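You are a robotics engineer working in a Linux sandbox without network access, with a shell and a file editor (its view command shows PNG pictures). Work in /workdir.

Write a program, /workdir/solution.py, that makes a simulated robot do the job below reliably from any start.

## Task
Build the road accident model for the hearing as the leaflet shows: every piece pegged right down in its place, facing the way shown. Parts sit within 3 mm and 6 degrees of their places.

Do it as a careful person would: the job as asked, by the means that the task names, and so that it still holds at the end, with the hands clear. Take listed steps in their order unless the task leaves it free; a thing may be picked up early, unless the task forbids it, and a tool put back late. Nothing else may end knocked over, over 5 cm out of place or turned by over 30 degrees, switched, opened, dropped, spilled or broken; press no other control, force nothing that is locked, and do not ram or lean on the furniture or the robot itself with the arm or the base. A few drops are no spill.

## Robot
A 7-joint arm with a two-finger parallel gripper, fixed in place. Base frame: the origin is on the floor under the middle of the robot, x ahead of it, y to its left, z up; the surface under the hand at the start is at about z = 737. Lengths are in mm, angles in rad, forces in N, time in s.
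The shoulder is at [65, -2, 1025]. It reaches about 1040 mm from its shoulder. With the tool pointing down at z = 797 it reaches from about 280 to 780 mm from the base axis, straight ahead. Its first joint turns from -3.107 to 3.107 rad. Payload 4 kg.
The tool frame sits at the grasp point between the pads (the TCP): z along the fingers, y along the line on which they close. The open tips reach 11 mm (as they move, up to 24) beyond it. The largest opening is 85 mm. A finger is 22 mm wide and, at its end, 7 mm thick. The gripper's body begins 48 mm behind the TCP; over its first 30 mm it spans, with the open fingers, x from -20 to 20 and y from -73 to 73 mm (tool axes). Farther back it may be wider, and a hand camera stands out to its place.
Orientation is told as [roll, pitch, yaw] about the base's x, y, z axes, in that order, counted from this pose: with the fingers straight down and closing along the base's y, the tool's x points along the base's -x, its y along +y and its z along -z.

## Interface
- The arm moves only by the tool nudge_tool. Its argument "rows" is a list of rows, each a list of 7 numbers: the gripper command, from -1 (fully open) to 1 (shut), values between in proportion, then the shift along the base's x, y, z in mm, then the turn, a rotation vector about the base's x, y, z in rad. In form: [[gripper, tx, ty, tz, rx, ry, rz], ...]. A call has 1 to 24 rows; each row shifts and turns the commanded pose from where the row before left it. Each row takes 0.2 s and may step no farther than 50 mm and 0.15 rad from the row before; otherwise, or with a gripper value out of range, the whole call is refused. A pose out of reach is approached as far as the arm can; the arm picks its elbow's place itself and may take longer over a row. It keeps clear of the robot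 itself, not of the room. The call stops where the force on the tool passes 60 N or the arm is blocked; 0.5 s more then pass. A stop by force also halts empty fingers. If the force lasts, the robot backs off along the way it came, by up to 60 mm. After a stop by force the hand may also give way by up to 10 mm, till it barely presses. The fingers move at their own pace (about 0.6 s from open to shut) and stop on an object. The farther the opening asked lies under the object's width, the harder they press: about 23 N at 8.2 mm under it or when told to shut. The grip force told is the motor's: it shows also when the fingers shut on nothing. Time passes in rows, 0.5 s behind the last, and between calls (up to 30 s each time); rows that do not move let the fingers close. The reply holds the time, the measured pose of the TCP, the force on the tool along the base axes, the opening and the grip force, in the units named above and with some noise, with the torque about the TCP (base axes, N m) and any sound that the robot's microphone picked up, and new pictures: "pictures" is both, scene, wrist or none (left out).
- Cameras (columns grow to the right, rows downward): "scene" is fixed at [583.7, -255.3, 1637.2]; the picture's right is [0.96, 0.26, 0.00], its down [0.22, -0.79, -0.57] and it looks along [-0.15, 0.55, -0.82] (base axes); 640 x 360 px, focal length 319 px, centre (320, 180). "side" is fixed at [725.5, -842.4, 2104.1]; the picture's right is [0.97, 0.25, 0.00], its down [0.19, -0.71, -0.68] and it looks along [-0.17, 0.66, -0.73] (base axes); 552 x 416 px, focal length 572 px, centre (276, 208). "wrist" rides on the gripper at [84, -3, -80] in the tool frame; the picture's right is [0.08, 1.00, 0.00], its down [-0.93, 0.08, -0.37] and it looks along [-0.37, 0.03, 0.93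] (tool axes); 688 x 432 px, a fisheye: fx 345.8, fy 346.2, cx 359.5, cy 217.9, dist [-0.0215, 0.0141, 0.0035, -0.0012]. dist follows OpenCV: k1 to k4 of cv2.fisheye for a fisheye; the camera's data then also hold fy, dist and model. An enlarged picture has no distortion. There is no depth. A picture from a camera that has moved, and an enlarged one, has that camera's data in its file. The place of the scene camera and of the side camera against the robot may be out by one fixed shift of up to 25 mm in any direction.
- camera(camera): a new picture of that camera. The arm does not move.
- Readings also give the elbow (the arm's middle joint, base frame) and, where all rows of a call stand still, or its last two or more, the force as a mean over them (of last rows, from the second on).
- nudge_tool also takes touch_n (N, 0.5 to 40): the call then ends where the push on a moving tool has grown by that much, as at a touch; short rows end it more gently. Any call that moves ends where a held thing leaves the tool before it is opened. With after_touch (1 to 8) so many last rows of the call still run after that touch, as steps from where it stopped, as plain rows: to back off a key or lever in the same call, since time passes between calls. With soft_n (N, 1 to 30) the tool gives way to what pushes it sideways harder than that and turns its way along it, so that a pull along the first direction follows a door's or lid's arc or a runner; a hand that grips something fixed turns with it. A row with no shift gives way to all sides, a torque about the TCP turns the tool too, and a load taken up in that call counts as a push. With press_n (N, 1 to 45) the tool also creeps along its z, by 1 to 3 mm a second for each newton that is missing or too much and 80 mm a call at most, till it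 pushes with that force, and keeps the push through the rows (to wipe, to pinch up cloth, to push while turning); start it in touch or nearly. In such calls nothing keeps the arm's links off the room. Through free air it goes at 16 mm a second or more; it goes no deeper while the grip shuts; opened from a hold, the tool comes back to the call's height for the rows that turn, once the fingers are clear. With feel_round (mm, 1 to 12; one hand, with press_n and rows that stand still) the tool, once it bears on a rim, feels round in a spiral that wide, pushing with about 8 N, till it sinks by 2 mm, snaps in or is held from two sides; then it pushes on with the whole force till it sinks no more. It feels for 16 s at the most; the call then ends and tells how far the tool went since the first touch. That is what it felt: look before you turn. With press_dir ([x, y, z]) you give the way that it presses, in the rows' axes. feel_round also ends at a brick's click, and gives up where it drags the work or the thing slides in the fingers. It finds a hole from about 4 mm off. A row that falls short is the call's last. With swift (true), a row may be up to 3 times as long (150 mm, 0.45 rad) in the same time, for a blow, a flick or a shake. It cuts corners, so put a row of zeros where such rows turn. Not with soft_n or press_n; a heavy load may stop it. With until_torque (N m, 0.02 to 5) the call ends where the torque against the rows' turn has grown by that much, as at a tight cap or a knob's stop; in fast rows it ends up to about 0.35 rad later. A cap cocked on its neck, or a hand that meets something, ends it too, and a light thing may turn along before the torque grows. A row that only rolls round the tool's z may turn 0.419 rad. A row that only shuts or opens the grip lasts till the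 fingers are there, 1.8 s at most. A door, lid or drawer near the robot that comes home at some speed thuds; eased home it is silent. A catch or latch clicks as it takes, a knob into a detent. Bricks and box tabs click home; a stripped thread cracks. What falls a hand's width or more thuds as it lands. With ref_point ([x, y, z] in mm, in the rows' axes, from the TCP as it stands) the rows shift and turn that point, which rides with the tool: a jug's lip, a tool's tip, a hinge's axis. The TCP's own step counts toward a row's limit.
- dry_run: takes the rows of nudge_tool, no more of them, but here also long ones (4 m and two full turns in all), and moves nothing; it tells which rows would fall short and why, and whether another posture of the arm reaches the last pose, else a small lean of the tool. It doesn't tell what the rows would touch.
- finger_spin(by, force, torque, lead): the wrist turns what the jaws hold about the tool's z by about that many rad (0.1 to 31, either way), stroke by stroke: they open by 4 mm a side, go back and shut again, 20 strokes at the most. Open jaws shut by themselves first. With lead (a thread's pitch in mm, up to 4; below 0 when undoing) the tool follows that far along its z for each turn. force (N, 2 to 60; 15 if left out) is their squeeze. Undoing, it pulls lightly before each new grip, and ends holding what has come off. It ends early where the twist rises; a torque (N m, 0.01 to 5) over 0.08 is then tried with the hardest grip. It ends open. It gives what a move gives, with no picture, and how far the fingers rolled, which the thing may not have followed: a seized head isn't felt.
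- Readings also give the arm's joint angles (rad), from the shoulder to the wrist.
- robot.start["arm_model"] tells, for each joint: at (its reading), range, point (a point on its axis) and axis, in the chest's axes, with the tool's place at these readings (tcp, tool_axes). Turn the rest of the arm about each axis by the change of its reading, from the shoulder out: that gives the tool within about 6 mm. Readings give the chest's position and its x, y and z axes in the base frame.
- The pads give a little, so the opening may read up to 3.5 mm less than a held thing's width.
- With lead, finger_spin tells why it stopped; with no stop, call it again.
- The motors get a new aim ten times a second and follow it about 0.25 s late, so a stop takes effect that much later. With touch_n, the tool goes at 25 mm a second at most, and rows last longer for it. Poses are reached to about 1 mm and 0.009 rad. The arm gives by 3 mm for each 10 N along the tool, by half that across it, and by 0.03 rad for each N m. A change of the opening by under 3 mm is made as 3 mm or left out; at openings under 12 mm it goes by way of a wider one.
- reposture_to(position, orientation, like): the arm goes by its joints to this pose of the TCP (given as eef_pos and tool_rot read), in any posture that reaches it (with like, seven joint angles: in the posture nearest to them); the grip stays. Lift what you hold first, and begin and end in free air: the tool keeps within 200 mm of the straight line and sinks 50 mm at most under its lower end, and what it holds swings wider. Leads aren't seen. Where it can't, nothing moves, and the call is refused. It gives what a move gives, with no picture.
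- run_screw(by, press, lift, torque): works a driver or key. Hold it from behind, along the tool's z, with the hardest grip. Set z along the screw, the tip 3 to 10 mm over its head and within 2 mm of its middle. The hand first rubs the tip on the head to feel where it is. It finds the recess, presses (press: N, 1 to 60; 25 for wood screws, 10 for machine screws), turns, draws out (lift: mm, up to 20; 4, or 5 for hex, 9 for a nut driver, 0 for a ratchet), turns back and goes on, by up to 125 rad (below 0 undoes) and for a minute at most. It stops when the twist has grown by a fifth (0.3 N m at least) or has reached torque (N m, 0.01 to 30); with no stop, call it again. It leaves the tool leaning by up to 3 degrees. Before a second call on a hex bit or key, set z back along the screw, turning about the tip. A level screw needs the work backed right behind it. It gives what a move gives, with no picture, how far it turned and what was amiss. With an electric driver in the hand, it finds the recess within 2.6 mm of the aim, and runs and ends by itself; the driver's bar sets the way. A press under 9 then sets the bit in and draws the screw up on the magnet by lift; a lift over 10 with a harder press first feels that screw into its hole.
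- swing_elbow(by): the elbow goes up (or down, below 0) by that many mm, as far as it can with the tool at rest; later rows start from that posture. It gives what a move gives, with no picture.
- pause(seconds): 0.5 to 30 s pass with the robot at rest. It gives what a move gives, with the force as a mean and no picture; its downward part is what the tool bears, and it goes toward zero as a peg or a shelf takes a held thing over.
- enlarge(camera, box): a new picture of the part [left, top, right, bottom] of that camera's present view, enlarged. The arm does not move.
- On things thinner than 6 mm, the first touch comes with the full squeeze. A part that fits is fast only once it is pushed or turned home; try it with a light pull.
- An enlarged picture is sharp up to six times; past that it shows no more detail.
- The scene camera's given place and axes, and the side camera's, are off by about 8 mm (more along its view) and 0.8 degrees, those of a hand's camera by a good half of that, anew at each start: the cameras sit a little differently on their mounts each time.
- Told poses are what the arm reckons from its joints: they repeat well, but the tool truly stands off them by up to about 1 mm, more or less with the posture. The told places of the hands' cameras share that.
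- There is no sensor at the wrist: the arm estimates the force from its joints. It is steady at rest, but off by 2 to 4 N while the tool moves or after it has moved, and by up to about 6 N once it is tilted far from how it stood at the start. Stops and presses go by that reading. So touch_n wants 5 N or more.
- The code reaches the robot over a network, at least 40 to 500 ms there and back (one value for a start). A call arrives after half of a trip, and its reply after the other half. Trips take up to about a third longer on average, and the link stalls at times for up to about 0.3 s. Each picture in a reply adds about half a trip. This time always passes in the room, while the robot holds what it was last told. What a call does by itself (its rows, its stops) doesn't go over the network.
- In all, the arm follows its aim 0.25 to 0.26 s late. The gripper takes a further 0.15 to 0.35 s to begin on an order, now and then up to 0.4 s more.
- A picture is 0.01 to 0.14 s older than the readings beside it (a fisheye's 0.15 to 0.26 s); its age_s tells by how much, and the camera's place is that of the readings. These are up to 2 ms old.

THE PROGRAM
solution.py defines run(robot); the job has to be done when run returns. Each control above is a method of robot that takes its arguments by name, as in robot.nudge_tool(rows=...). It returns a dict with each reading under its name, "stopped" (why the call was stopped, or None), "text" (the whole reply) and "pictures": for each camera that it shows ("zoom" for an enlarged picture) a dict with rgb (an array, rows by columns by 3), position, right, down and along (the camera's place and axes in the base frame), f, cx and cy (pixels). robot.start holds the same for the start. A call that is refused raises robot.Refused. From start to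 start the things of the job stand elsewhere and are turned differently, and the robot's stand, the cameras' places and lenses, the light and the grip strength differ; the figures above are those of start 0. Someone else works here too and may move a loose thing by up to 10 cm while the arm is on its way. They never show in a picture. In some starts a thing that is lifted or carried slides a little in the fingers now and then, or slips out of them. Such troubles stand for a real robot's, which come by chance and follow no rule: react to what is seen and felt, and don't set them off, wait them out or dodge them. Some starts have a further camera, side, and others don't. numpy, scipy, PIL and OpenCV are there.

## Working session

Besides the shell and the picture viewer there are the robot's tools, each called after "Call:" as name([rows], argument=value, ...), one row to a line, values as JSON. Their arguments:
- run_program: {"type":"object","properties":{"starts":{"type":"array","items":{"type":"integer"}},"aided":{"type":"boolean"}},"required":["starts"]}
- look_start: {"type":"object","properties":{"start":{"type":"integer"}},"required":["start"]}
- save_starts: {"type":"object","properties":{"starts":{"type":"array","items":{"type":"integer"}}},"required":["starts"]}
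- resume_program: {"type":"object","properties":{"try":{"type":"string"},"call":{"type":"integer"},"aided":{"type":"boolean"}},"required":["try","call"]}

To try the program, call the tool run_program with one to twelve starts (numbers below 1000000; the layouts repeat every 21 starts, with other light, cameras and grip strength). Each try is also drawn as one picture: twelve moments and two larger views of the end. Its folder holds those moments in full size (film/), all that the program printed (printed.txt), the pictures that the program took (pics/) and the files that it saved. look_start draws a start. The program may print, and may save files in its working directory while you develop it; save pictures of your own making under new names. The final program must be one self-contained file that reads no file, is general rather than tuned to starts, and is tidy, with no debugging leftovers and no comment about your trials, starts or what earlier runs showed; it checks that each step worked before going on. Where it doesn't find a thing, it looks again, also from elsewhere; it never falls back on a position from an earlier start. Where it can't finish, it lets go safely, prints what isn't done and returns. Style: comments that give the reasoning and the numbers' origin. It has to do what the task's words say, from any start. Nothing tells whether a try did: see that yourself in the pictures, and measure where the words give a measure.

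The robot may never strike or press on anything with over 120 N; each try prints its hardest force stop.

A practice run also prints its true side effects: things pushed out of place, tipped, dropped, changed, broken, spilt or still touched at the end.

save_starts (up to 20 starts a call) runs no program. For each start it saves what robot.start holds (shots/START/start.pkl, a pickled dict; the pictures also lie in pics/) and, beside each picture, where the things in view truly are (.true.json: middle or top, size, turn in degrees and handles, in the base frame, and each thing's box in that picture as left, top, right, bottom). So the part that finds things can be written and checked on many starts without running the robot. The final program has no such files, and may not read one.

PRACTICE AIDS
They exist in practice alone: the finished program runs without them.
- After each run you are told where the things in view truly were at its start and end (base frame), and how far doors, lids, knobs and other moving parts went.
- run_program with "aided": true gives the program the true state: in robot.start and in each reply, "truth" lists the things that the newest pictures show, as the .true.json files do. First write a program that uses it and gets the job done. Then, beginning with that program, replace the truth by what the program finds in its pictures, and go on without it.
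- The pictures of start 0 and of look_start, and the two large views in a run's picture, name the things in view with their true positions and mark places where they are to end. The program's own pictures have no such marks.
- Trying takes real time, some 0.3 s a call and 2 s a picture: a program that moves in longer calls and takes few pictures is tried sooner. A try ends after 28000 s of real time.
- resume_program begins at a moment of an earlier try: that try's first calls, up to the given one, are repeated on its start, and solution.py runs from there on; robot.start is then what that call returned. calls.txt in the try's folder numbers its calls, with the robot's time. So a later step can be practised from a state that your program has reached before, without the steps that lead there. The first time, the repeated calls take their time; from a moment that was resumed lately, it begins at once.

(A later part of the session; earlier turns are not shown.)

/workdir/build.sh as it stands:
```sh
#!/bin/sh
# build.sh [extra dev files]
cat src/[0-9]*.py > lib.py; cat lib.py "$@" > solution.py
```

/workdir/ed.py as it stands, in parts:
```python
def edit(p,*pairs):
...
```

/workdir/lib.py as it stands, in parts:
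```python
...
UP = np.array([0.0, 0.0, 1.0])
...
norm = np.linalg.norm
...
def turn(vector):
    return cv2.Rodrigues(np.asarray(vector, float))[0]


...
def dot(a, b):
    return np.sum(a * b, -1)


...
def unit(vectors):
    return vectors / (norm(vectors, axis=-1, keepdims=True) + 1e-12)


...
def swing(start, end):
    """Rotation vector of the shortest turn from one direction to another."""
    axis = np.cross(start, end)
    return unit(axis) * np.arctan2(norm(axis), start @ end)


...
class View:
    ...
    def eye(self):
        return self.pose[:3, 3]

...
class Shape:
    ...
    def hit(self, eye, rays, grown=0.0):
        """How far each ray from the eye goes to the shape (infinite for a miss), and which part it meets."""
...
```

```bash
cd /workdir && cat src/90_job.py; cat src/rec.py src/trace.py src/stress.py
```

```text
# ---------------------------------------------------------------- the job


class Builder:
    """Takes the pieces to their places one by one, checking each step."""

    def __init__(self, robot):
        self.arm = Arm(robot)
        self.camera = HandCamera(robot, self.arm)
        self.workplace = Workplace(robot, self.arm, self.camera)
        self.held = None  # the pose, in the tool's axes, of the piece in the hand
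        self.width = FULL_OPENING - PLAY
        self.surveyed = True  # whether the last survey is still to be trusted

    def check_grip(self):
        """The pads give, so the opening may read up to 3.5 mm under the piece's width."""
        if not max(self.width - 4.5, 2) < self.arm.opening < self.width + 4.5:
            raise Trouble("it is not between the pads")

    def look_in_hand(self, piece, place=None, knocked=False):
        """Measures, in one picture, how the piece sits in the fingers and, round a place on it, the board."""
        workplace = self.workplace
        self.check_grip()
        piece.pose = self.arm.pose @ self.held
        around = piece.middle if place is None else carry(workplace.board.pose @ place, on_level(70 * circle(8)))
        view = self.camera.close_up(np.vstack([piece.surroundings(8), around]))
        self.held = follow_in_hand(piece.shape, self.held, workplace.sights([view], piece)[0], knocked)
        piece.pose = view.tool @ self.held
        if place is not None:
            workplace.measure_board([view])

    def check_place(self, piece, views):
        if views and not self.workplace.confirm(piece, views):
            raise Trouble("it is not where it was seen")

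    def pick(self, piece, plan):
        """Takes a piece, looking at it from high up and again from close by."""
        arm = self.arm
        grasp = inv(piece.pose) @ plan.hand
        arm.opening_asked = FULL_OPENING
        self.check_place(piece, self.camera.look_at(piece.surroundings(20), 230, [arm.roll(plan.hand)], 0.35))
        arm.opening_asked = min(plan.opening, FULL_OPENING)
        arm.travel(arm.raised(backed_off(piece.pose @ grasp), CLEAR_LEVEL))
        arm.creep(backed_off(piece.pose @ grasp))
        self.check_place(piece, [self.camera.close_up(piece.surroundings(10))])
        piece.bad_grasps.append(inv(plan.held))  # until it has proved good
        arm.creep(piece.pose @ grasp)
        arm.grip(0)
        self.held, self.width = plan.held, plan.width
        piece.rests_tried.append(piece.pose)
        if abs(turn_of(grasp @ plan.held)).max() < DEG:
            self.held = shifted(plan.held, (inv(arm.pose) @ piece.pose - plan.held)[:3, 3] * [1, 0, 1])
        # Pegs come out along their own line, anything else straight up.
        along = (arm.pose @ self.held)[:3, 2]
        arm.go(shifted(arm.pose, 14 * (along if along[2] > 0.9 else UP)), pace=4)
        self.check_grip()
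        piece.bad_grasps.pop()

    def shove(self, piece, start, end):
        """Pushes a piece along with the shut fingers; it weighs under 2 N, so 8 N mean that it has run into something."""
        self.arm.rise(CLEAR_LEVEL)
        self.arm.grip(0)
        self.arm.travel(self.arm.raised(start, CLEAR_LEVEL))
        self.arm.creep(start)
        self.arm.move(end, pace=5, touch_n=8)
        self.arm.move(shifted(self.arm.pose, 4 * unit((start - end)[:3, 3])), pace=5)
        piece.pose = shifted(piece.pose, (self.arm.pose - start)[:3, 3])
        self.arm.rise(CLEAR_LEVEL)
        self.arm.opening_asked = FULL_OPENING
        self.workplace.examine(piece)

    def carry_over(self, piece, pose):
        """Carries the piece to above a pose."""
        arm = self.arm
        goal = shifted(pose, HOVER * UP) @ inv(self.held)
        level = Planner(self.workplace, piece).travel_level(arm.pose, goal, self.held, self.width)
        arm.rise(level)
        arm.travel(arm.raised(goal, level), pace=30)
        piece.pose = arm.pose @ self.held

    def carry_to_board(self, piece, place):
        """Carries the piece to above a place on the junction board, following the board if that has been moved."""
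        board = self.workplace.board
        expected = board.pose @ place
        self.carry_over(piece, expected)
        view = self.camera.close_up(carry(expected, on_level(150 * circle(8))))
        if not self.workplace.measure_board([view], wide=True):
            piece.lose()
            self.camera.lowest = CLEAR_LEVEL + 2 * piece.shape.radius
            self.workplace.find_board()
        if norm((board.pose @ place - expected)[:3, 3]) > 5 or piece.pose is None:
            self.carry_over(piece, board.pose @ place)

    def press_home(self, piece, place, knocked):
        """Aims the piece by sight and lowers it till it bears; tells whether its pegs went into the holes."""
        arm, board = self.arm, self.workplace.board
        for height in (HOVER, PEG_LENGTH + 5):
            arm.creep(shifted(board.pose @ place, height * UP) @ inv(self.held))
            self.look_in_hand(piece, place, knocked and height == HOVER)
        miss = (board.pose @ place - piece.pose)[:3, 3]
        arm.move(shifted(arm.pose, miss * [1, 1, 0]))
        # The arm gives by 3 mm for each 10 N and the piece's height is seen to about 3 mm, so the aim lies deeper.
        seated = arm.pose[2, 3] + miss[2]
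        arm.move(shifted(arm.pose, (miss[2] - 7) * UP), pace=2.5, touch_n=8)
        if arm.pose[2, 3] > seated + 2.5:
            arm.send([np.zeros(6)] * 3, press_n=12, feel_round=3, press_dir=[0, 0, -1])
        self.look_in_hand(piece, place, knocked=abs(arm.pose[2, 3] - seated) > 4.5)
        # Beside their holes the pegs would hold the piece up by their whole length.
        return carry(inv(board.pose @ place) @ piece.pose, piece.kind.pegs)[:, 2].max() < 0.45 * PEG_LENGTH

    def peg_in(self, piece, stop):
        """Carries the piece to its holes and presses it home; one that lay loose may have turned in the grip."""
        workplace = self.workplace
        place, loose = inv(workplace.board.pose) @ stop.release, len(piece.rests_tried) > 1
        self.carry_to_board(piece, place)
        for attempt in range(4):
            if self.press_home(piece, place, loose or attempt > 0):
                break
            self.arm.go(shifted(self.arm.pose, 14 * UP), pace=4)
        else:
            piece.bad_grasps.append(inv(self.held))
            # Let go here it might fall off the table, so it is taken to where it has room to fall over.
            for spot in Planner(workplace, piece).free_spots()[:1]:
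                self.carry_over(piece, frame(piece.pose[:3, :3], spot[:3, 3]))
            raise Trouble("its pegs do not go in")
        self.let_go()
        piece.pose = workplace.board.pose @ place
        view = self.camera.close_up(piece.surroundings(45))
        workplace.measure_board([view])
        if not workplace.confirm(piece, [view]) or not piece.sits_at(workplace.board.pose @ place):
            workplace.examine(piece)

    def lay_down(self, piece, stop):
        """Lowers the piece till it touches, and lets it settle."""
        self.carry_over(piece, stop.release)
        self.look_in_hand(piece, knocked=True)
        self.arm.creep(shifted(stop.release, 10 * UP) @ inv(self.held))
        self.arm.move(shifted(self.arm.pose, -11 * UP), pace=2, touch_n=6)
        self.let_go()
        piece.pose = stop.rest
        self.workplace.examine(piece)
        if piece.pose is None or abs(piece.pose[2, 2] - stop.rest[2, 2]) > 0.3:
            piece.bad_releases.append(stop.release[2, :3])

    def let_go(self):
        self.held, self.camera.lowest = None, CLEAR_LEVEL
        self.arm.grip(self.width + PLAY)
        self.arm.move(backed_off(self.arm.pose), pace=8, rest=1)

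    def recover(self, piece):
        """After trouble: sets down what the hand still holds, withdraws, and forgets what may no longer be true."""
        slipped = False
        if self.held is not None:
            self.arm.grip(0)
            slipped = self.arm.opening < 3
            if not slipped:
                self.arm.move(shifted(self.arm.pose, (TABLE_LEVEL - self.arm.pose[2, 3]) * UP), pace=20, touch_n=7)
            piece.pose = self.arm.pose @ self.held
            self.let_go()
        piece.lose()
        self.arm.move(self.arm.raised(self.arm.pose, CLEAR_LEVEL), pace=15)
        self.arm.opening_asked = FULL_OPENING
        self.surveyed &= slipped

    def bring(self, piece):
        """Works on one piece till it is seen in its place; a fallen one may need several grasps."""
        workplace = self.workplace
        for _ in range(16):
            try:
                if not self.surveyed:
                    workplace.survey()
                    self.surveyed = True
                workplace.find_all()
                piece.placed = workplace.is_home(piece)
                if piece.placed:
                    return
                if piece.pose is None:
                    raise Stuck("it was not found")
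                planner = Planner(workplace, piece)
                plan = planner.plan_pick()
                if plan is None:
                    self.shove(piece, *planner.plan_shove())
                else:
                    self.pick(piece, plan)
                    (self.peg_in if plan.stop.pegged else self.lay_down)(piece, plan.stop)
            except Trouble as trouble:
                print(f"{piece.name}: {trouble}")
                if self.held is not None or not isinstance(trouble, Stuck):
                    self.recover(piece)
                if isinstance(trouble, Stuck):
                    return

    def build(self):
        """A piece that was left over gets further tries, as its neighbours have gone by then."""
        pieces = self.workplace.pieces
        self.workplace.survey()
        for _ in range(3):
            for piece in pieces:
                if not piece.placed:
                    piece.missing = False
                    self.bring(piece)
            self.workplace.inspect()
            if all(piece.placed for piece in pieces):
                return


def run(robot):
    builder = Builder(robot)
    try:
        builder.build()
    except Trouble as trouble:
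        print(f"Stopped: {trouble}.")
    left = [piece.name for piece in builder.workplace.pieces if not piece.placed]
    print(f"Not in place: {', '.join(left)}." if left else "The model is built.")


import pickle as _pk, time as _tm
np.set_printoptions(suppress=True,precision=2,linewidth=170)
def _strip(r): return {k:({c:{a:b for a,b in p.items() if a!='rgb'} for c,p in v.items()} if k=='pictures' else v) for k,v in r.items()}
class Rec:
    def __init__(s,robot): s._r=robot; s.start=robot.start; s.Refused=robot.Refused; s.log=[('start',{},_strip(robot.start))]
    def __getattr__(s,name):
        f=getattr(s._r,name)
        def call(**k):
            try: r=f(**k)
            except s.Refused as e: s.log.append((name,k,str(e))); raise
            s.log.append((name,k,_strip(r))); return r
        return call
def recorded(job):
    def run(robot):
        r=Rec(robot); t=_tm.process_time()
        try: job(r)
        finally: _pk.dump(r.log,open('rec.pkl','wb')); print('cpu %.0f calls %d'%(_tm.process_time()-t,len(r.log)))
    return run


_TR=[];_ST={}
def _t(*a):
    r=_ST['robot'];_TR.append(f"{len(r.log)-1} "+' '.join(str(x) for x in a))
def _w(cls,name,post):
    f=getattr(cls,name)
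    def g(self,*a,**k):
        pre=dict(self.__dict__)
        try: r=f(self,*a,**k)
        except Trouble as e:
            _t('!!',name,e);raise
        m=post(self,pre,r,*a,**k)
        if m is not None: _t(name,m)
        return r
    setattr(cls,name,g)
_lk=likeness;_LK=[]
def likeness(*a,**k):
    r=_lk(*a,**k);(_BK if k else _LK).append(r);return r
_BK=[0]
def _p(P): return 'None' if P is None else f"{P[:3,3].round(1)}{(turn_of(P)/DEG).round(1)}"
def _q(P): return 'None' if P is None else f"{P[:3,3].round()} yaw {yaw_of(P)/DEG:.0f} up {P[2,:3].round(2)}"
_ln=lambda P: round(np.arccos(min(1,-P[2,2]))/DEG)
_w(Arm,'send',lambda s,pre,r,*a,**k: f"{r[:70]} z{s.pose[2,3]} o{s.opening} {list(k)}" if r else None)
_w(Arm,'grip',lambda s,pre,r,o: f"{s.opening} F{s.force}" if o==0 else None)
_w(Workplace,'calibrate',lambda s,pre,r,b: f"{r} {_q(s.board.pose)}")
_w(Workplace,'survey',lambda s,pre,r: f"{[_q(b.pose)[:25] for b in [s.board]+s.peg_boards]} missing {[p.name for p in s.pieces if p.pose is None]}")
_w(Workplace,'confirm',lambda s,pre,r,p,v: f"{r} {_LK[-1]:.2f} "+(_p(inv(s.board.pose@p.place)@p.pose) if norm((s.board.pose@p.place-p.pose)[:3,3])<20 else _q(p.pose)[:26]))
_w(Workplace,'hunt',lambda s,pre,r,p,pt: f"{r} at {pt.round()}")
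_w(Workplace,'identify',lambda s,pre,r,*a: _ST.update(sc=r[0]))
_w(Workplace,'examine',lambda s,pre,r,p: f"{p.name} {_ST.get('sc',0):.2f} {_q(p.pose)} t{_tm.process_time():.0f}")
_w(Workplace,'inspect',lambda s,pre,r: ' '.join(f"{p.name[:3]}:{norm((s.board.pose@p.place-p.pose)[:3,3]):.1f}" if p.placed else p.name+':NO' for p in s.pieces))
_w(Planner,'plan_pick',lambda s,pre,r: f"== {s.piece.name} "+('None' if r is None else f"w{r.width}/{r.opening:.0f} lean {_ln(r.hand)}>{_ln(r.stop.release@inv(r.held))} skew {norm(turn_of(inv(s.piece.pose)@r.hand@r.held))/DEG:.0f} to {(inv(s.workplace.board.pose)@r.stop.release)[:2,3].round()} {'' if r.stop.pegged else r.stop.release[2,:3].round(2)}"))
_w(Planner,'plan_shove',lambda s,pre,r: f"{(r[1]-r[0])[:3,3].round()} lean {_ln(r[0])}")
_w(Builder,'look_in_hand',lambda s,pre,r,p,*a,**k: f"{max(_LK[-7:]):.2f}/{_BK[-1]:.2f} slid {(s.held-pre['held'])[:3,3].round(1)} {turn_of(s.held@inv(pre['held']))[1]/DEG:.1f} at {_p(inv(s.workplace.board.pose@p.place)@p.pose)}")
_w(Arm,'untangle',lambda s,pre,r: None if pre['reading'] is s.reading else 'UNTANGLED')
_w(Builder,'press_home',lambda s,pre,r,*a: None if r else 'MISSED')
for _n in ('pick','peg_in','lay_down','shove'): _w(Builder,_n,lambda *a: None)
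_CASES=[]
_dv=HandCamera.develop
def _develop(self,picture):
    v=_dv(self,picture);_ST.setdefault('views',{})[len(_ST['robot'].log)-1]=dict(pose=v.pose,tool=v.tool,gain=v.gain,opening=v.opening);return v
HandCamera.develop=_develop
def _c(cls,name):
    f=getattr(cls,name)
    def g(self,piece,*a,**k):
        W=getattr(self,'workplace',self)
        c=dict(what=name,i0=len(_ST['robot'].log)-1,k=W.pieces.index(piece),poses=[p.pose for p in W.pieces],board=W.board.pose,trays=[b.pose for b in W.peg_boards],level=W.level,held=getattr(self,'held',None),width=getattr(self,'width',None),point=a[0] if name=='hunt' else None)
        r=f(self,piece,*a,**k);c.update(i=len(_ST['robot'].log)-1,out=piece.pose,held1=getattr(self,'held',None),r=tuple(r[:4]) if name=='plan_pick' and r else r);_CASES.append(c);return r
    setattr(cls,name,g)
_c(Builder,'look_in_hand')
for _n in ('confirm','examine','hunt'): _c(Workplace,_n)
_run=run
@recorded
def run(robot):
    _ST['robot']=robot
    try: _run(robot)
    finally: open('trace.txt','w').write('\n'.join(_TR)+'\n');_pk.dump((_CASES,_ST['views']),open('cases.pkl','wb'))
    robot.camera(camera='scene')
# dev only: opens the fingers on the way, to practise the recovery
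_co=Builder.carry_over;_DROPPED=set()
def _carry(self,piece,pose):
    dice=_ST.setdefault('dice',np.random.default_rng(int(abs(self.workplace.board.pose[0,3])*1000)))
    if id(piece) in _DROPPED or dice.random()>.5:
        _DROPPED.add(id(piece));return _co(self,piece,pose)
    _DROPPED.add(id(piece));arm=self.arm
    goal=shifted(pose,HOVER*UP)@inv(self.held)
    level=Planner(self.workplace,piece).travel_level(arm.pose,goal,self.held,self.width)
    arm.rise(level);way=arm.way(arm.pose,arm.raised(goal,level),10)
    at=way[int(np.clip(dice.uniform(-.15,1.15),0,1)*(len(way)-1))];arm.go(at,pace=30)
    if len(piece.kind.pegs)==2 and dice.random()<.6:
        o=[shifted(at,12*UP)@frame(turn([s*.9,0,0])) for s in dice.permutation([-1,1])]
        for P in [P for P in o if arm.strain(P)<1 and Planner(self.workplace,piece).hand_costs(P[None],np.array([self.width]))[0]<9][:1]: arm.go(P)
    _t('DROP',piece.name);arm.grip(self.width+40)
    arm.move(backed_off(arm.pose));arm.move(arm.raised(arm.pose,CLEAR_LEVEL))
    raise Trouble('practice drop')
Builder.carry_over=_carry
_print=print;_SAID=set()
def print(*a):
    if 'practice' not in a[0] and a[0][:30] not in _SAID: _SAID.add(a[0][:30]);_print(a[0][:80])
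```

```bash
cd /workdir; python3 chk.py 015; cat tt.py; cat sh.py; cat tv.py
```

```text
015_start106 OK [1.6 1.  0.  0. ] n694
015_start107 BAD tree d60.1 a-0 z0 tilt0 [60.1  1.   0.   0. ] n820
015_start108 OK [1.6 0.  0.  0. ] n578
015_start109 BAD street lamp d0.9 a2 z28 tilt1; bus shelter d444.2 a24 z0 tilt0; tree d297.3 a-0 z0 tilt0; tree d238.8 a-0 z0 tilt0 [444.2  24.   28.    1. ] n637
import sys,re
run=sys.argv[1];a,b=(int(x) for x in (sys.argv[2:4] or (0,99999)));full=len(sys.argv)>4;last=None
for l in open(f'runs/{run}/trace.txt'):
    w=l.split();i=int(w[0])
    if not a<=i<=b: continue
    if not full and (w[1] in('grip','look_in_hand','calibrate') or w[1:3] in(['confirm','True'],['hunt','True']) or 'practice drop' in l or (w[1]=='send' and 'left' not in l)): continue
    l=re.sub(r'\s+',' ',l).replace('stopped in row','row').replace('the force on the tool changed by as much as was aske','touch').replace('plan_pick ','').replace('[ ','[').replace('. ',' ').replace('.]',']')
    print(l[:125])
from dv import *
ims=[];lab=[]
for a in sys.argv[2:]:
    run,ns=a.split(':');L=rec(run)
    for n in ns.split(','):
        n=int(n)
        while not L[n][2].get('pictures'): n-=1
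        ims.append(list(L[n][2]['pictures'].values())[0]['rgb']);lab.append(f'{run[-3:]}:{n}')
k=int(sys.argv[1]);sheet(ims,k,1320//max(k,3),labels=lab)
from dv import *
run,name,a,b=sys.argv[1],sys.argv[2],int(sys.argv[3]),int(sys.argv[4]);L=pickle.load(open(f'runs/{run}/rec.pkl','rb'))
for i in range(a,b+1):
    n,k,r=L[i]
    if n=='nudge_tool': print(i,r['eef_pos'],'o',r['opening'],'F',r['contact_force'],{x:y for x,y in k.items() if x!='rows'} or '',(r['stopped'] or '')[15:50])
    else: print(i,'   ',[(t['centre'],t['yaw'],t['size'],t.get('foot_top_z'),{x:y for x,y in t.items() if x not in('centre','yaw','size','foot_top_z','name','box','boxes')}) for t in r.get('truth',[]) if name in t['name']])
```

```bash
cd /workdir && cat runs/015_start109/trace.txt | cut -c1-170 | tail -75; cat runs/015_start109/printed.txt | tail -30
```

```text
384 grip 0.0 F[-0.2  0.2 -0.1]
399 examine traffic light 0.79 [263. 629. 763.] yaw -25 up [ 1.    0.03 -0.02] t281
399 hunt True at [247. 564. 926.]
399 plan_pick == traffic light w15.8/28 lean 11>11 skew 0 to [-290.  -54.] [ 1.    0.   -0.01]
401 confirm True 0.79 [263. 629. 763.] yaw -25 u
404 confirm True 0.90 [263. 629. 763.] yaw -25 u
406 grip 16.0 F[-0.6  1.2  1.2]
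410 look_in_hand 0.70/0.86 slid [-0.4 -0.1  0.5] 0.0 at [-371.9 -108.9  129.7][ 28.7 -87.9  28.1]
421 examine traffic light 0.81 [250. 524. 763.] yaw -0 up [ 1.    0.02 -0.01] t286
421 plan_pick == traffic light w12.6/25 lean 43>48 skew 0 to [-150.  -46.] 
423 confirm True 0.87 [250. 524. 763.] yaw -0 up
426 confirm True 0.88 [251. 524. 763.] yaw -0 up
427 send stopped in row 3: the force on the tool changed by as much as was aske z795.1 o24.4 ['touch_n']
427 !! pick stopped in row 3: the force on the tool changed by as much as was asked; the commanded pose now lies on the row's line, as far along as the tool got
452 survey ['[513. 392. 756.] yaw -37 ', '[735. 104. 756.] yaw 167 ', '[242. 613. 755.] yaw 138 '] missing ['traffic light', 'street lamp']
464 examine traffic light 0.82 [250. 523. 764.] yaw 2 up [ 1.   -0.   -0.02] t326
464 hunt True at [218. 523. 763.]
476 examine street lamp 0.80 [189. 543. 764.] yaw 43 up [-0.44 -0.9  -0.02] t362
476 hunt True at [203. 663. 803.]
476 plan_pick == traffic light w5.0/17 lean 43>48 skew 0 to [115. -46.] 
479 confirm True 0.89 [250. 523. 764.] yaw 2 up 
482 confirm True 0.89 [251. 523. 763.] yaw 2 up 
484 grip 4.8 F[ 0.3 -1.6  2.8]
490 look_in_hand 0.48/0.85 slid [ 0.  0. -0.] -0.0 at [  32.2 -101.1   28.3][  0.4  -0.  -29.9]
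492 look_in_hand 0.47/0.81 slid [0. 0. 0.] -0.0 at [  32.7 -100.9   15.3][  0.    0.3 -29.9]
494 send stopped in row 9: the force on the tool changed by as much as was aske z790.9 o4.8 ['touch_n']
495 look_in_hand 0.39/0.72 slid [-0.2 -0.1 -0.3] -0.0 at [  31.6 -101.3    0.3][  0.2   0.6 -29.8]
498 confirm True 0.80 [577. 287. 756.] yaw -67 u
498 plan_pick == traffic light w14.0/26 lean 0>0 skew 0 to [83. 55.] 
501 confirm True 0.91 [578. 287. 756.] yaw -67 u
504 confirm True 0.94 [578. 286. 756.] yaw -67 u
506 grip 14.1 F[ 0.  -0.3  1. ]
512 look_in_hand 0.78/0.82 slid [-0.5 -0.3  0.3] 0.0 at [ 0.2 -0.9 26.8][0.3 0.  0.1]
514 look_in_hand 0.76/0.81 slid [-0. -0.  0.] -0.0 at [ 1.  -0.1 15.7][-0.3 -0.4 -0.3]
516 send stopped in row 10: the force on the tool changed by as much as was ask z829.6 o14.1 ['touch_n']
517 look_in_hand 0.76/0.76 slid [0. 0. 0.] 0.0 at [ 0.1  0.  -0.1][-0.2 -0.4 -0.4]
520 confirm True 0.87 [ 0.2  0.5 -0.2][-0.1 -0.  -0.1]
520 plan_pick == street lamp w5.4/10 lean 27>72 skew 0 to [-150.  -46.] 
523 confirm True 0.85 [189. 544. 764.] yaw 43 up
526 confirm True 0.88 [188. 544. 764.] yaw 43 up
528 grip 0.0 F[-0.5  0.4  3.4]
529 !! pick it is not between the pads
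530 grip 0.0 F[ 0.2 -0.2  0.6]
545 examine street lamp 0.83 [189. 543. 764.] yaw 45 up [-0.47 -0.88 -0.02] t408
545 hunt True at [179. 590. 784.]
545 plan_pick == street lamp w5.4/10 lean 26>72 skew 0 to [-150.  -46.] 
547 confirm True 0.87 [189. 543. 764.] yaw 45 up
550 confirm True 0.92 [189. 544. 764.] yaw 44 up
552 grip 0.0 F[-0.7 -0.1  4.1]
553 !! pick it is not between the pads
554 grip 0.0 F[-0.4 -1.4  1. ]
569 examine street lamp 0.73 [186. 542. 763.] yaw 15 up [ 0.01 -1.   -0.05] t440
569 hunt True at [180. 590. 783.]
569 plan_pick == street lamp w5.4/17 lean 21>72 skew 0 to [-54. -92.] 
571 confirm True 0.89 [186. 543. 764.] yaw 15 up
574 confirm True 0.90 [186. 543. 764.] yaw 15 up
576 grip 0.0 F[-1.9  0.2  4.5]
577 send stopped in row 3: the held thing left the tool; the commanded pose is  z796.2 o0.0 []
577 !! pick stopped in row 3: the held thing left the tool; the commanded pose is now the measured one
578 grip 0.0 F[-0.1 -0.6  0.2]
593 examine street lamp 0.81 [187. 542. 763.] yaw 15 up [ 0.01 -1.   -0.04] t475
593 hunt True at [175. 588. 778.]
593 plan_pick == street lamp w12.0/24 lean 3>3 skew 0 to [-284.  -50.] [ 0.   -1.   -0.05]
595 confirm True 0.88 [187. 543. 764.] yaw 15 up
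598 confirm True 0.86 [187. 543. 764.] yaw 15 up
600 grip 12.0 F[-0.4 -1.1  0.8]
603 DROP street lamp
606 !! lay_down practice drop
607 grip 0.0 F[-0.3  0.1  1.1]
622 examine street lamp 0.80 [249. 541. 764.] yaw 145 up [-1.   -0.03 -0.02] t509
622 hunt True at [197. 554. 894.]
622 plan_pick == street lamp w5.4/17 lean 43>48 skew 0 to [-54. -92.] 
625 confirm True 0.86 [249. 540. 764.] yaw 145 u
628 confirm True 0.86 [249. 541. 764.] yaw 145 u
630 grip 5.2 F[-0.7 -0.5  1.9]
    try: r=f(self,*a,**k)
           ~^^^^^^^^^^^^^
  File "solution.py", line 1760, in peg_in
    if self.press_home(piece, place, loose or attempt > 0):
       ~~~~~~~~~~~~~~~^^^^^^^^^^^^^^^^^^^^^^^^^^^^^^^^^^^^
  File "solution.py", line 1887, in g
    try: r=f(self,*a,**k)
           ~^^^^^^^^^^^^^
  File "solution.py", line 1742, in press_home
    self.look_in_hand(piece, place, knocked and height == HOVER)
    ~~~~~~~~~~~~~~~~~^^^^^^^^^^^^^^^^^^^^^^^^^^^^^^^^^^^^^^^^^^^
  File "solution.py", line 1926, in g
    r=f(self,piece,*a,**k);c.update(i=len(_ST['robot'].log)-1,out=piece.pose,held1=getattr(self,'held',None),r=tuple(r[:4]) if name=='plan_pick' and r else r);_CASES.append(c);return r
  File "solution.py", line 1887, in g
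    try: r=f(self,*a,**k)
           ~^^^^^^^^^^^^^
  File "solution.py", line 1673, in look_in_hand
    workplace.measure_board([view])
    ~~~~~~~~~~~~~~~~~~~~~~~^^^^^^^^
  File "solution.py", line 1187, in measure_board
    found = judge(pose) > RECOGNISED
            ~~~~~^^^^^^
  File "solution.py", line 1896, in likeness
    r=_lk(*a,**k);(_BK if k else _LK).append(r);return r
  File "solution.py", line 950, in likeness
    seen = aspect(shape, carry(inv(pose), sight.view.eye), count)
  File "solution.py", line 929, in aspect
    hits = hits[np.arange(count) * len(hits) // count]
           ~~~~^^^^^^^^^^^^^^^^^^^^^^^^^^^^^^^^^^^^^^^
IndexError: index 0 is out of bounds for axis 0 with size 0
```

```bash
cd /workdir && cat > p.py <<'EOF'
from ed import edit
edit('60_', ('    # Rays are spread evenly (by the golden ratio)', '    ranges, parts = shape.hit(eye, rays)'),
'''    # Rays are spread evenly (by the golden ratio) over the shape's extent round the line of sight.
    # That is mapped stereographically, since a board seen from close by reaches behind the eye.
    axes = turn(swing(UP, unit(shape.middle - eye + 1e-3)))
    ways = unit(shape.hull - eye) @ axes
    extent = 2 * ways[:, :2] / (1 + ways[:, 2:])
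    size = np.ptp(extent, axis=0)
    spread = extent.min(0) + size * ((np.arange(8 * count)[:, None] + 0.5) * [1 / (8 * count), 0.618034] % 1)
    rays = unit(np.c_[spread, 1 - dot(spread, spread) / 4]) @ axes.T
''',
'area = np.prod(np.ptp(extent, axis=0) * hull[:, 2].mean()) * len(hits) / len(rays)',
'area = np.prod(size * norm(shape.middle - eye)) * len(hits) / len(rays)')
EOF
cat ed.py; python3 p.py; grep -n "def aspect" -A26 src/60_see.py; python3 tt.py 015_start107 | grep -n -i -A12 "DROP tree" | head -70
```

```text
def edit(p,*pairs):
    p='src/'+p if not p.startswith('src/') else p
    import glob;p=glob.glob(p+'*')[0]
    s=open(p).read()
    for a,b in zip(pairs[::2],pairs[1::2]):
        if isinstance(a,tuple):
            assert s.count(a[0])==1,(p,a,s.count(a[0]))
            i=s.index(a[0]);j=len(s) if a[1] is None else s.index(a[1],i+1);s=s[:i]+b+s[j:]
        else:
            assert s.count(a)==1,(p,a[:60],s.count(a))
            s=s.replace(a,b)
    open(p,'w').write(s)
141:def aspect(shape, eye, count):
142-    """How a shape looks from an eye, as `count` marks on its outline and as many patches on its faces.
143-
144-    Gives the points (the marks moved along their edges, the marks, the patches),
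145-    each mark's length, and each patch's area and paint."""
146-    marks = shape.outline(eye)
147-    lengths = shape.lengths[marks] * norm(np.cross(shape.tangents[marks], unit(shape.marks[marks] - eye)), axis=1)
148-    marks = marks[np.searchsorted(np.cumsum(lengths), (np.arange(count) + 0.5) / count * lengths.sum())]
149-    # Rays are spread evenly (by the golden ratio) over the shape's extent round the line of sight.
150-    # That is mapped stereographically, since a board seen from close by reaches behind the eye.
151-    axes = turn(swing(UP, unit(shape.middle - eye + 1e-3)))
152-    ways = unit(shape.hull - eye) @ axes
153-    extent = 2 * ways[:, :2] / (1 + ways[:, 2:])
154-    size = np.ptp(extent, axis=0)
155-    spread = extent.min(0) + size * ((np.arange(8 * count)[:, None] + 0.5) * [1 / (8 * count), 0.618034] % 1)
156-    rays = unit(np.c_[spread, 1 - dot(spread, spread) / 4]) @ axes.T
157-    ranges, parts = shape.hit(eye, rays)
158-    hits = np.nonzero(np.isfinite(ranges))[0]
159-    area = np.prod(size * norm(shape.middle - eye)) * len(hits) / len(rays)
160-    hits = hits[np.arange(count) * len(hits) // count]
161-    points = np.vstack([shape.marks[marks] + shape.tangents[marks], shape.marks[marks],
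162-                        eye + rays[hits] * ranges[hits, None]])
163-    return [np.float32(values) for values in (points, np.full(count, lengths.sum() / count), np.full(count, area / count),
164-                                              [PAINTS[shape.colours[part]] for part in parts[hits]])]
165-
166-
167-def total(sums, doubt=0.4):
32:469 DROP tree 
33-488 examine tree 0.89 [417 227 780] yaw -125 up [0.97 -0.24 -0.06] t292 
34-488 == tree w40.0/52 lean 31>66 skew 0 to [108 -114] 
35-512 == tree w40.0/52 lean 12>12 skew 0 to [168 -114] 
36:523 DROP tree 
37-536 hunt False at [523 154 880] 
38-560 survey ['[519 370 757] yaw -68 ', '[734 72 757] yaw -35 ', '[256 620 757] yaw 153 '] missing ['tree'] 
39-566 hunt False at [496 91 757] 
40-572 hunt False at [728 184 757] 
41-578 hunt False at [403 323 757] 
42-584 hunt False at [635 416 757] 
43-590 hunt False at [588 -141 757] 
44-596 hunt False at [820 -48 758] 
45-602 hunt False at [311 556 757] 
46-608 hunt False at [543 648 757] 
47-614 hunt False at [218 788 757] 
48-620 hunt False at [450 880 757] 
```

```bash
cd /workdir && python3 tv.py 015_start107 tree 521 538 | cut -c1-260; rm -f m.png; python3 sh.py 3 015_start107:532,534,536; cat runs/015_start107/printed.txt | tail; ls runs/015_start107 runs/015_start107/film
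```

```text
521 [793.2, 55.1, 837.8] o 39.9 F [-0.8, 0.7, -2.2]  
522 [793.7, 54.8, 852.7] o 39.9 F [-0.7, 1.3, -1.0]  
523 [517.7, 156.2, 854.1] o 39.5 F [-0.9, -0.3, -1.2]  
524 [518.0, 156.0, 852.9] o 80.2 F [-0.6, -0.3, -1.7]  
525 [522.8, 151.4, 892.2] o 80.2 F [0.2, 1.4, -1.2]  
526 [522.4, 152.0, 912.3] o 80.2 F [-0.7, -0.5, -1.0]  
527 [523.0, 151.7, 911.9] o 0.0 F [-0.4, -0.5, -0.6]  
528 [523.0, 151.7, 911.9] o 52.1 F [-0.5, -0.4, -1.0]  
529 [527.8, 147.7, 950.8] o 52.1 F [-1.1, 0.4, -2.5]  
530 [527.7, 147.8, 950.5] o 52.1 F [-1.0, 0.5, -2.3]  
531 [520.4, 104.2, 987.3] o 84.7 F [-0.8, 1.1, -1.8]  
532     [([422.0, 390.0, 805.0], 111.0, [16.0, 34.0, 115.0], [747.0, 862.0], {'tilt': 0}), ([453.0, 227.0, 793.0], -170.0, [40.0, 40.0, 92.0], [747.0, 839.0], {'tilt': 0}), ([549.0, 314.0, 20.0], 162.0, [40.0, 40.0, 92.0], [-3.0, 42.0], {'tilt': 93})]
533 [564.2, 181.6, 987.0] o 84.7 F [-0.5, 1.5, 0.0]  
534     [([422.0, 390.0, 805.0], 111.0, [16.0, 34.0, 115.0], [747.0, 862.0], {'tilt': 0}), ([453.0, 227.0, 793.0], -170.0, [40.0, 40.0, 92.0], [747.0, 839.0], {'tilt': 0}), ([549.0, 314.0, 20.0], 162.0, [40.0, 40.0, 92.0], [-3.0, 42.0], {'tilt': 93})]
535 [477.8, 171.5, 987.6] o 84.7 F [0.0, 0.7, -0.4]  
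536     [([422.0, 390.0, 805.0], 111.0, [16.0, 34.0, 115.0], [747.0, 862.0], {'tilt': 0}), ([453.0, 227.0, 793.0], -170.0, [40.0, 40.0, 92.0], [747.0, 839.0], {'tilt': 0}), ([549.0, 314.0, 20.0], 162.0, [40.0, 40.0, 92.0], [-3.0, 42.0], {'tilt': 93})]
537 [502.7, 361.5, 1050.3] o 84.7 F [-0.2, 1.1, -1.3]  
538     [([422.0, 390.0, 805.0], 111.0, [16.0, 34.0, 115.0], [747.0, 862.0], {'tilt': 0}), ([453.0, 227.0, 793.0], -170.0, [40.0, 40.0, 92.0], [747.0, 839.0], {'tilt': 0}), ([549.0, 314.0, 20.0], 162.0, [40.0, 40.0, 92.0], [-3.0, 42.0], {'tilt': 93})]
traffic light: stopped in row 3: the held thing left the tool; the commanded pos
tree: it was not found
Not in place: tree.
cpu 916 calls 820
runs/015_start107:
calls.txt
cases.pkl
film
film.png
pics
printed.txt
rec.pkl
solution.py
trace.txt

runs/015_start107/film:
00_0s.png
01_52s.png
02_132s.png
03_209s.png
04_350s.png
05_540s.png
06_833s.png
07_1055s.png
08_1297s.png
09_1646s.png
10_2061s.png
11_2364s.png
```

View /workdir/m.png

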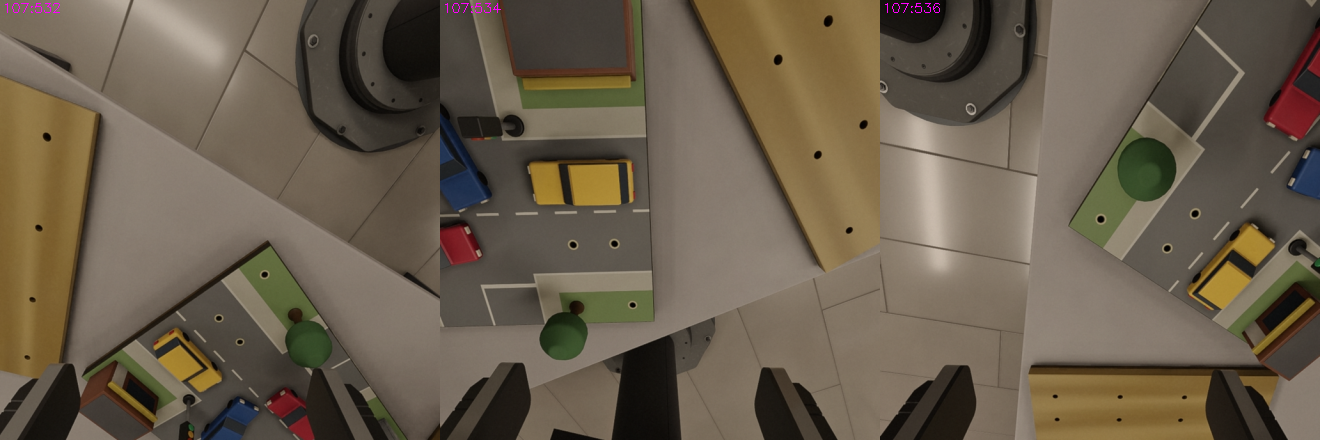

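```bash
cd /workdir && ./build.sh src/rec.py src/trace.py && cat t15.py | head -40; (time python3 t15.py '015*') 2>&1 | tail -30
```

```text
from cs import *
# in-hand measurement against the truth; SLIDE=1 adds pretended slides
SL=int(os.environ.get('SLIDE',0))
def f(run):
    K=Cases(run);out=[];last=None;E=[];dice=np.random.default_rng(1)
    for c in K.C:
        if c['what']!='look_in_hand' or run[-3:]=='105' and 294<c['i']<330: continue
        p=K.set(c);v=K.views(c)[0]
        if last is None or not np.allclose(last,c['held']):
            held=c['held'];last=c['held1'];n=0
            if run<'013' and np.ptp(np.reshape(K.L[c['i']][1]['box'],(2,2)),axis=0)[0]>380: continue
        last=c['held1'];n+=1;s=SL*dice.uniform(2,11)*(v.tool[2,:3] if dice.random()<.7 else ACROSS_X*dice.choice([-1,1]))*[1,0,1]
        if SL and n>3: continue
        p.pose=v.tool@held;S=K.W.sights([v],p)[0];h=follow_in_hand(p.shape,shifted(held,s),S,n==1);P=v.tool@h;t=K.truth(c,p,P[:3,3])
        if not SL: held=h
        if t is None: continue
        e=lambda P:(carry(P,p.shape.middle)-t['centre'],np.arccos(min(1,P[2,2]))/DEG-t.get('tilt',0))
        d,a=e(P);E.append((norm(d),abs(a)));l=likeness(p.shape,P,[S])
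        if norm(d)>3 or abs(a)>2.6 or l<.5: out.append(f"  {c['i']} {p.name[:6]} w{c['width']} {l:.2f} d{(d@v.tool[:3,:3]).round(1)} a{a:.1f} tilt{t.get('tilt',0)} s{s.round()}")
    return '\n'.join([f'{run} n{len(E)} mean {np.mean(E,0).round(1)} max {np.max(E,0).round(1)}']+out[:12])
par(f,runs(sys.argv[1] if sys.argv[1:] else '0*'))
015_start106 n50 mean [1.1 0.3] max [3.5 0.8]
  108 blue c w34 0.24 d[-0.2  0.4  0.5] a-0.1 tilt75 s[-0. -0. -0.]
  532 traffi w14.0 0.78 d[-1.9  0.1  2.4] a-0.4 tilt1 s[-0. -0. -0.]
  535 traffi w14.0 0.76 d[-1.7 -0.2  3.1] a0.6 tilt0 s[ 0.  0. -0.]
015_start107 n41 mean [0.8 0.4] max [2.7 0.9]
015_start108 n43 mean [1.1 0.5] max [1.8 1.7]
015_start109 n33 mean [1.  0.5] max [2.4 0.9]
  225 hedge w60 0.41 d[ 0.1 -0.4 -1. ] a-0.5 tilt1 s[-0.  0. -0.]
  490 traffi w5.0 0.45 d[-0.6  0.3  0.1] a-0.6 tilt1 s[-0. -0. -0.]
  492 traffi w5.0 0.46 d[-1.2  0.2  0.9] a-0.6 tilt1 s[-0.  0. -0.]
  495 traffi w5.0 0.35 d[-0.3 -0.3  0. ] a0.6 tilt0 s[0. 0. 0.]

real	0m47.617s
user	1m32.247s
sys	0m0.995s
```

```bash
cd /workdir && cat cs.py; cat t17.py; cat chk.py; cat t3.py
```

```text
from dv import *
import types
class Cases:
    def __init__(s,run):
        s.run=run;s.L=rec(run);s.C,s.V=pickle.load(open(f'runs/{run}/cases.pkl','rb'))
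        s.B=Builder(types.SimpleNamespace(start=s.L[0][2],Refused=KeyError));s.W=s.B.workplace
    def view(s,i):
        v=View(s.L[i][2]['pictures']['zoom']);v.__dict__.update(s.V[i]);return v
    def views(s,c):
        ix=[i for i in s.V if c['i0']<i<=c['i']] or [max(i for i in s.V if i<=c['i'])]
        return [s.view(i) for i in ix]
    def set(s,c):
        W=s.W;W.board.pose=c['board'];W.level=c['level'];W.peg_boards=[Thing(W.peg_board_shape,p) for p in c['trays']]
        for p,q in zip(W.pieces,c['poses']): p.pose=q;p.placed=False
        return W.pieces[c['k']]
    def truth(s,c,p,near):
        for i in range(c['i'],c['i']-8,-1):
            T=[t for t in s.L[i][2].get('truth',[]) if t['name'].replace('model ','')==p.name]
            if T and s.L[i][0]=='enlarge':
                t=min(T,key=lambda t:norm(t['centre']-near))
                if norm(t['centre']-near)<60 or i<=c['i0']+2: return t
            if i<=c['i0']: break
def runs(pat='0*'): return [d.split('/')[1] for d in sorted(glob.glob(f'runs/{pat}/cases.pkl'))]
from cs import *
# examine against the truth
def judge(K,c,p,P,S):
    t=K.truth(c,p,carry(c['poses'][c['k']],p.shape.middle));tt='unseen' if t is None else f"true {(t['centre']-carry(c['poses'][c['k']],p.shape.middle)).round()} tilt{t.get('tilt',0)}"
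    if P is None: return False,f'lost {tt}'
    l=likeness(p.shape,P,S);ok=t is not None and norm(carry(P,p.shape.middle)-t['centre'])<3 and abs(np.arccos(min(1,P[2,2]))/DEG-t.get('tilt',0))<4
    h=K.W.relief(p).heights_over([P],p.shape.marks)[0]
    return ok,f"{l:.2f}" if ok else f"WRONG {l:.2f} tilt{np.arccos(min(1,P[2,2]))/DEG:.0f} low {h.min():.0f} {tt}"
def f(run):
    K=Cases(run);good=[];out=[];seen=[]
    for c in K.C:
        if c['what']!='examine' or c['i']==c['i0']: continue
        p=K.set(c);V=K.views(c);K.W.camera.look_at=lambda *a,**k:V;S=K.W.sights(V,p);K.W.examine(p);ok,s=judge(K,c,p,p.pose,S)
        if ok: good.append(f"{p.name[:4]}{s}")
        else: out.append(f"  {c['i']} {p.name} n{len(V)} {s}")
    return '\n'.join([run+' '+' '.join(good)]+out)
if __name__=='__main__': par(f,runs(sys.argv[1] if sys.argv[1:] else '0*'))
from dv import *
# end state of aided runs against the leaflet (truth has 1 mm / 1 degree steps)
def check(T):
    b=[t for t in T if t['name']=='junction board'][0];top=b['foot_top_z'][1];bad=[];rows=[]
    for name,x,y,f in LEAFLET:
        c=[t for t in T if t['name'].replace('model ','')==name]
        G=flat(*b['centre'][:2],0,b['yaw']*DEG)@flat(x,y,0,f*DEG)@flat(0,-{'shop':3.5,'street lamp':9}.get(name,0))
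        if not c: bad.append(name+' unseen');continue
        t=min(c,key=lambda t:norm(t['centre'][:2]-G[:2,3]));d=norm(t['centre'][:2]-G[:2,3]);per={'tree':1e-6,'hedge':180}.get(name,360)
        a=(t['yaw']-b['yaw']-f+per/2)%per-per/2;z=t['foot_top_z'][0]-top+10;rows.append((d,abs(a),abs(z),t['tilt']))
        if d>3.2 or abs(a)>3 or abs(z)>1 or t['tilt']>2: bad.append(f"{name} d{d:.1f} a{a:.0f} z{z:.0f} tilt{t['tilt']}")
    return ('OK ' if not bad else 'BAD '+'; '.join(bad)+' ')+str(np.max(rows,0).round(1))
if __name__=='__main__':
    for d in sorted(glob.glob(f'runs/{sys.argv[1]}*')):
        L=pickle.load(open(d+'/rec.pkl','rb'));T=[]
        for n,k,r in L[::-1][:14]:
            if isinstance(r,dict): T+=[t for t in r.get('truth',[]) if not any(u['name']==t['name'] and norm(np.subtract(u['centre'],t['centre']))<15 for u in T)]
        print(d[5:],check(T) if T else 'no truth',f"n{len(L)}")
from dv import *
K=make_kit();GT=pickle.load(open('gt.pkl','rb'))
def f(s):
    tags,V,board,T=survey(s);g=white_balance(V[:5],board);out=f'{s}:';t0=time.time()
    for v in V: v.gain=g
    shape=peg_board_shape()
    for side,i in ((-1,5),(1,11)):
        c=np.array([60,0,0])+turn(UP*side*.62)@(board[:3,3]-[60,0,0])*[1.2,1.2,1]
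        sc,tray=search(shape,spread_out(flat(*c),(250,250),12,np.arange(0,180,6)*DEG),[Sight(V[i],[Thing(junction_shape(),board)])],STANDING,8)
        e=min(norm(p[:3,3]-tray[:3,3]) for n,p in GT[s] if n=='peg board');out+=f'\n tray {sc:.2f} e{e:.1f}'
        S=[Sight(v) for v in V[i+1:i+6:2]];fp=[]
        for n,k in K.items():
            yaws=np.arange(0,360/len(k.twins),90 if len(k.pegs)==2 else 30)*DEG
            sc,p=search(k.shape,spread_out(tray,PEG_BOARD_HALF-15,4.5,yaws),S,STANDING)
            d=[inv(q)@p for m,q in GT[s] if m==n and norm(q[:2,3]-tray[:2,3])<180]
            if d:
                bad=norm(d[0][:3,3])>1.5 or min(abs(wrap(yaw_of(d[0])-t)) for t in k.twins)>(.3 if n=='tree' else .06)
                out+=f' {n.split()[0][:4]} {sc:.2f}'+(f'!!{d[0][:3,3]}{yaw_of(d[0])/DEG:.0f}' if bad else '')
            else: fp.append((round(sc,2),n))
        out+=f' FP {max(fp)}'
    return out+f' t={time.time()-t0:.0f}'
par(f,[int(a) for a in sys.argv[1:]] or SS)
```

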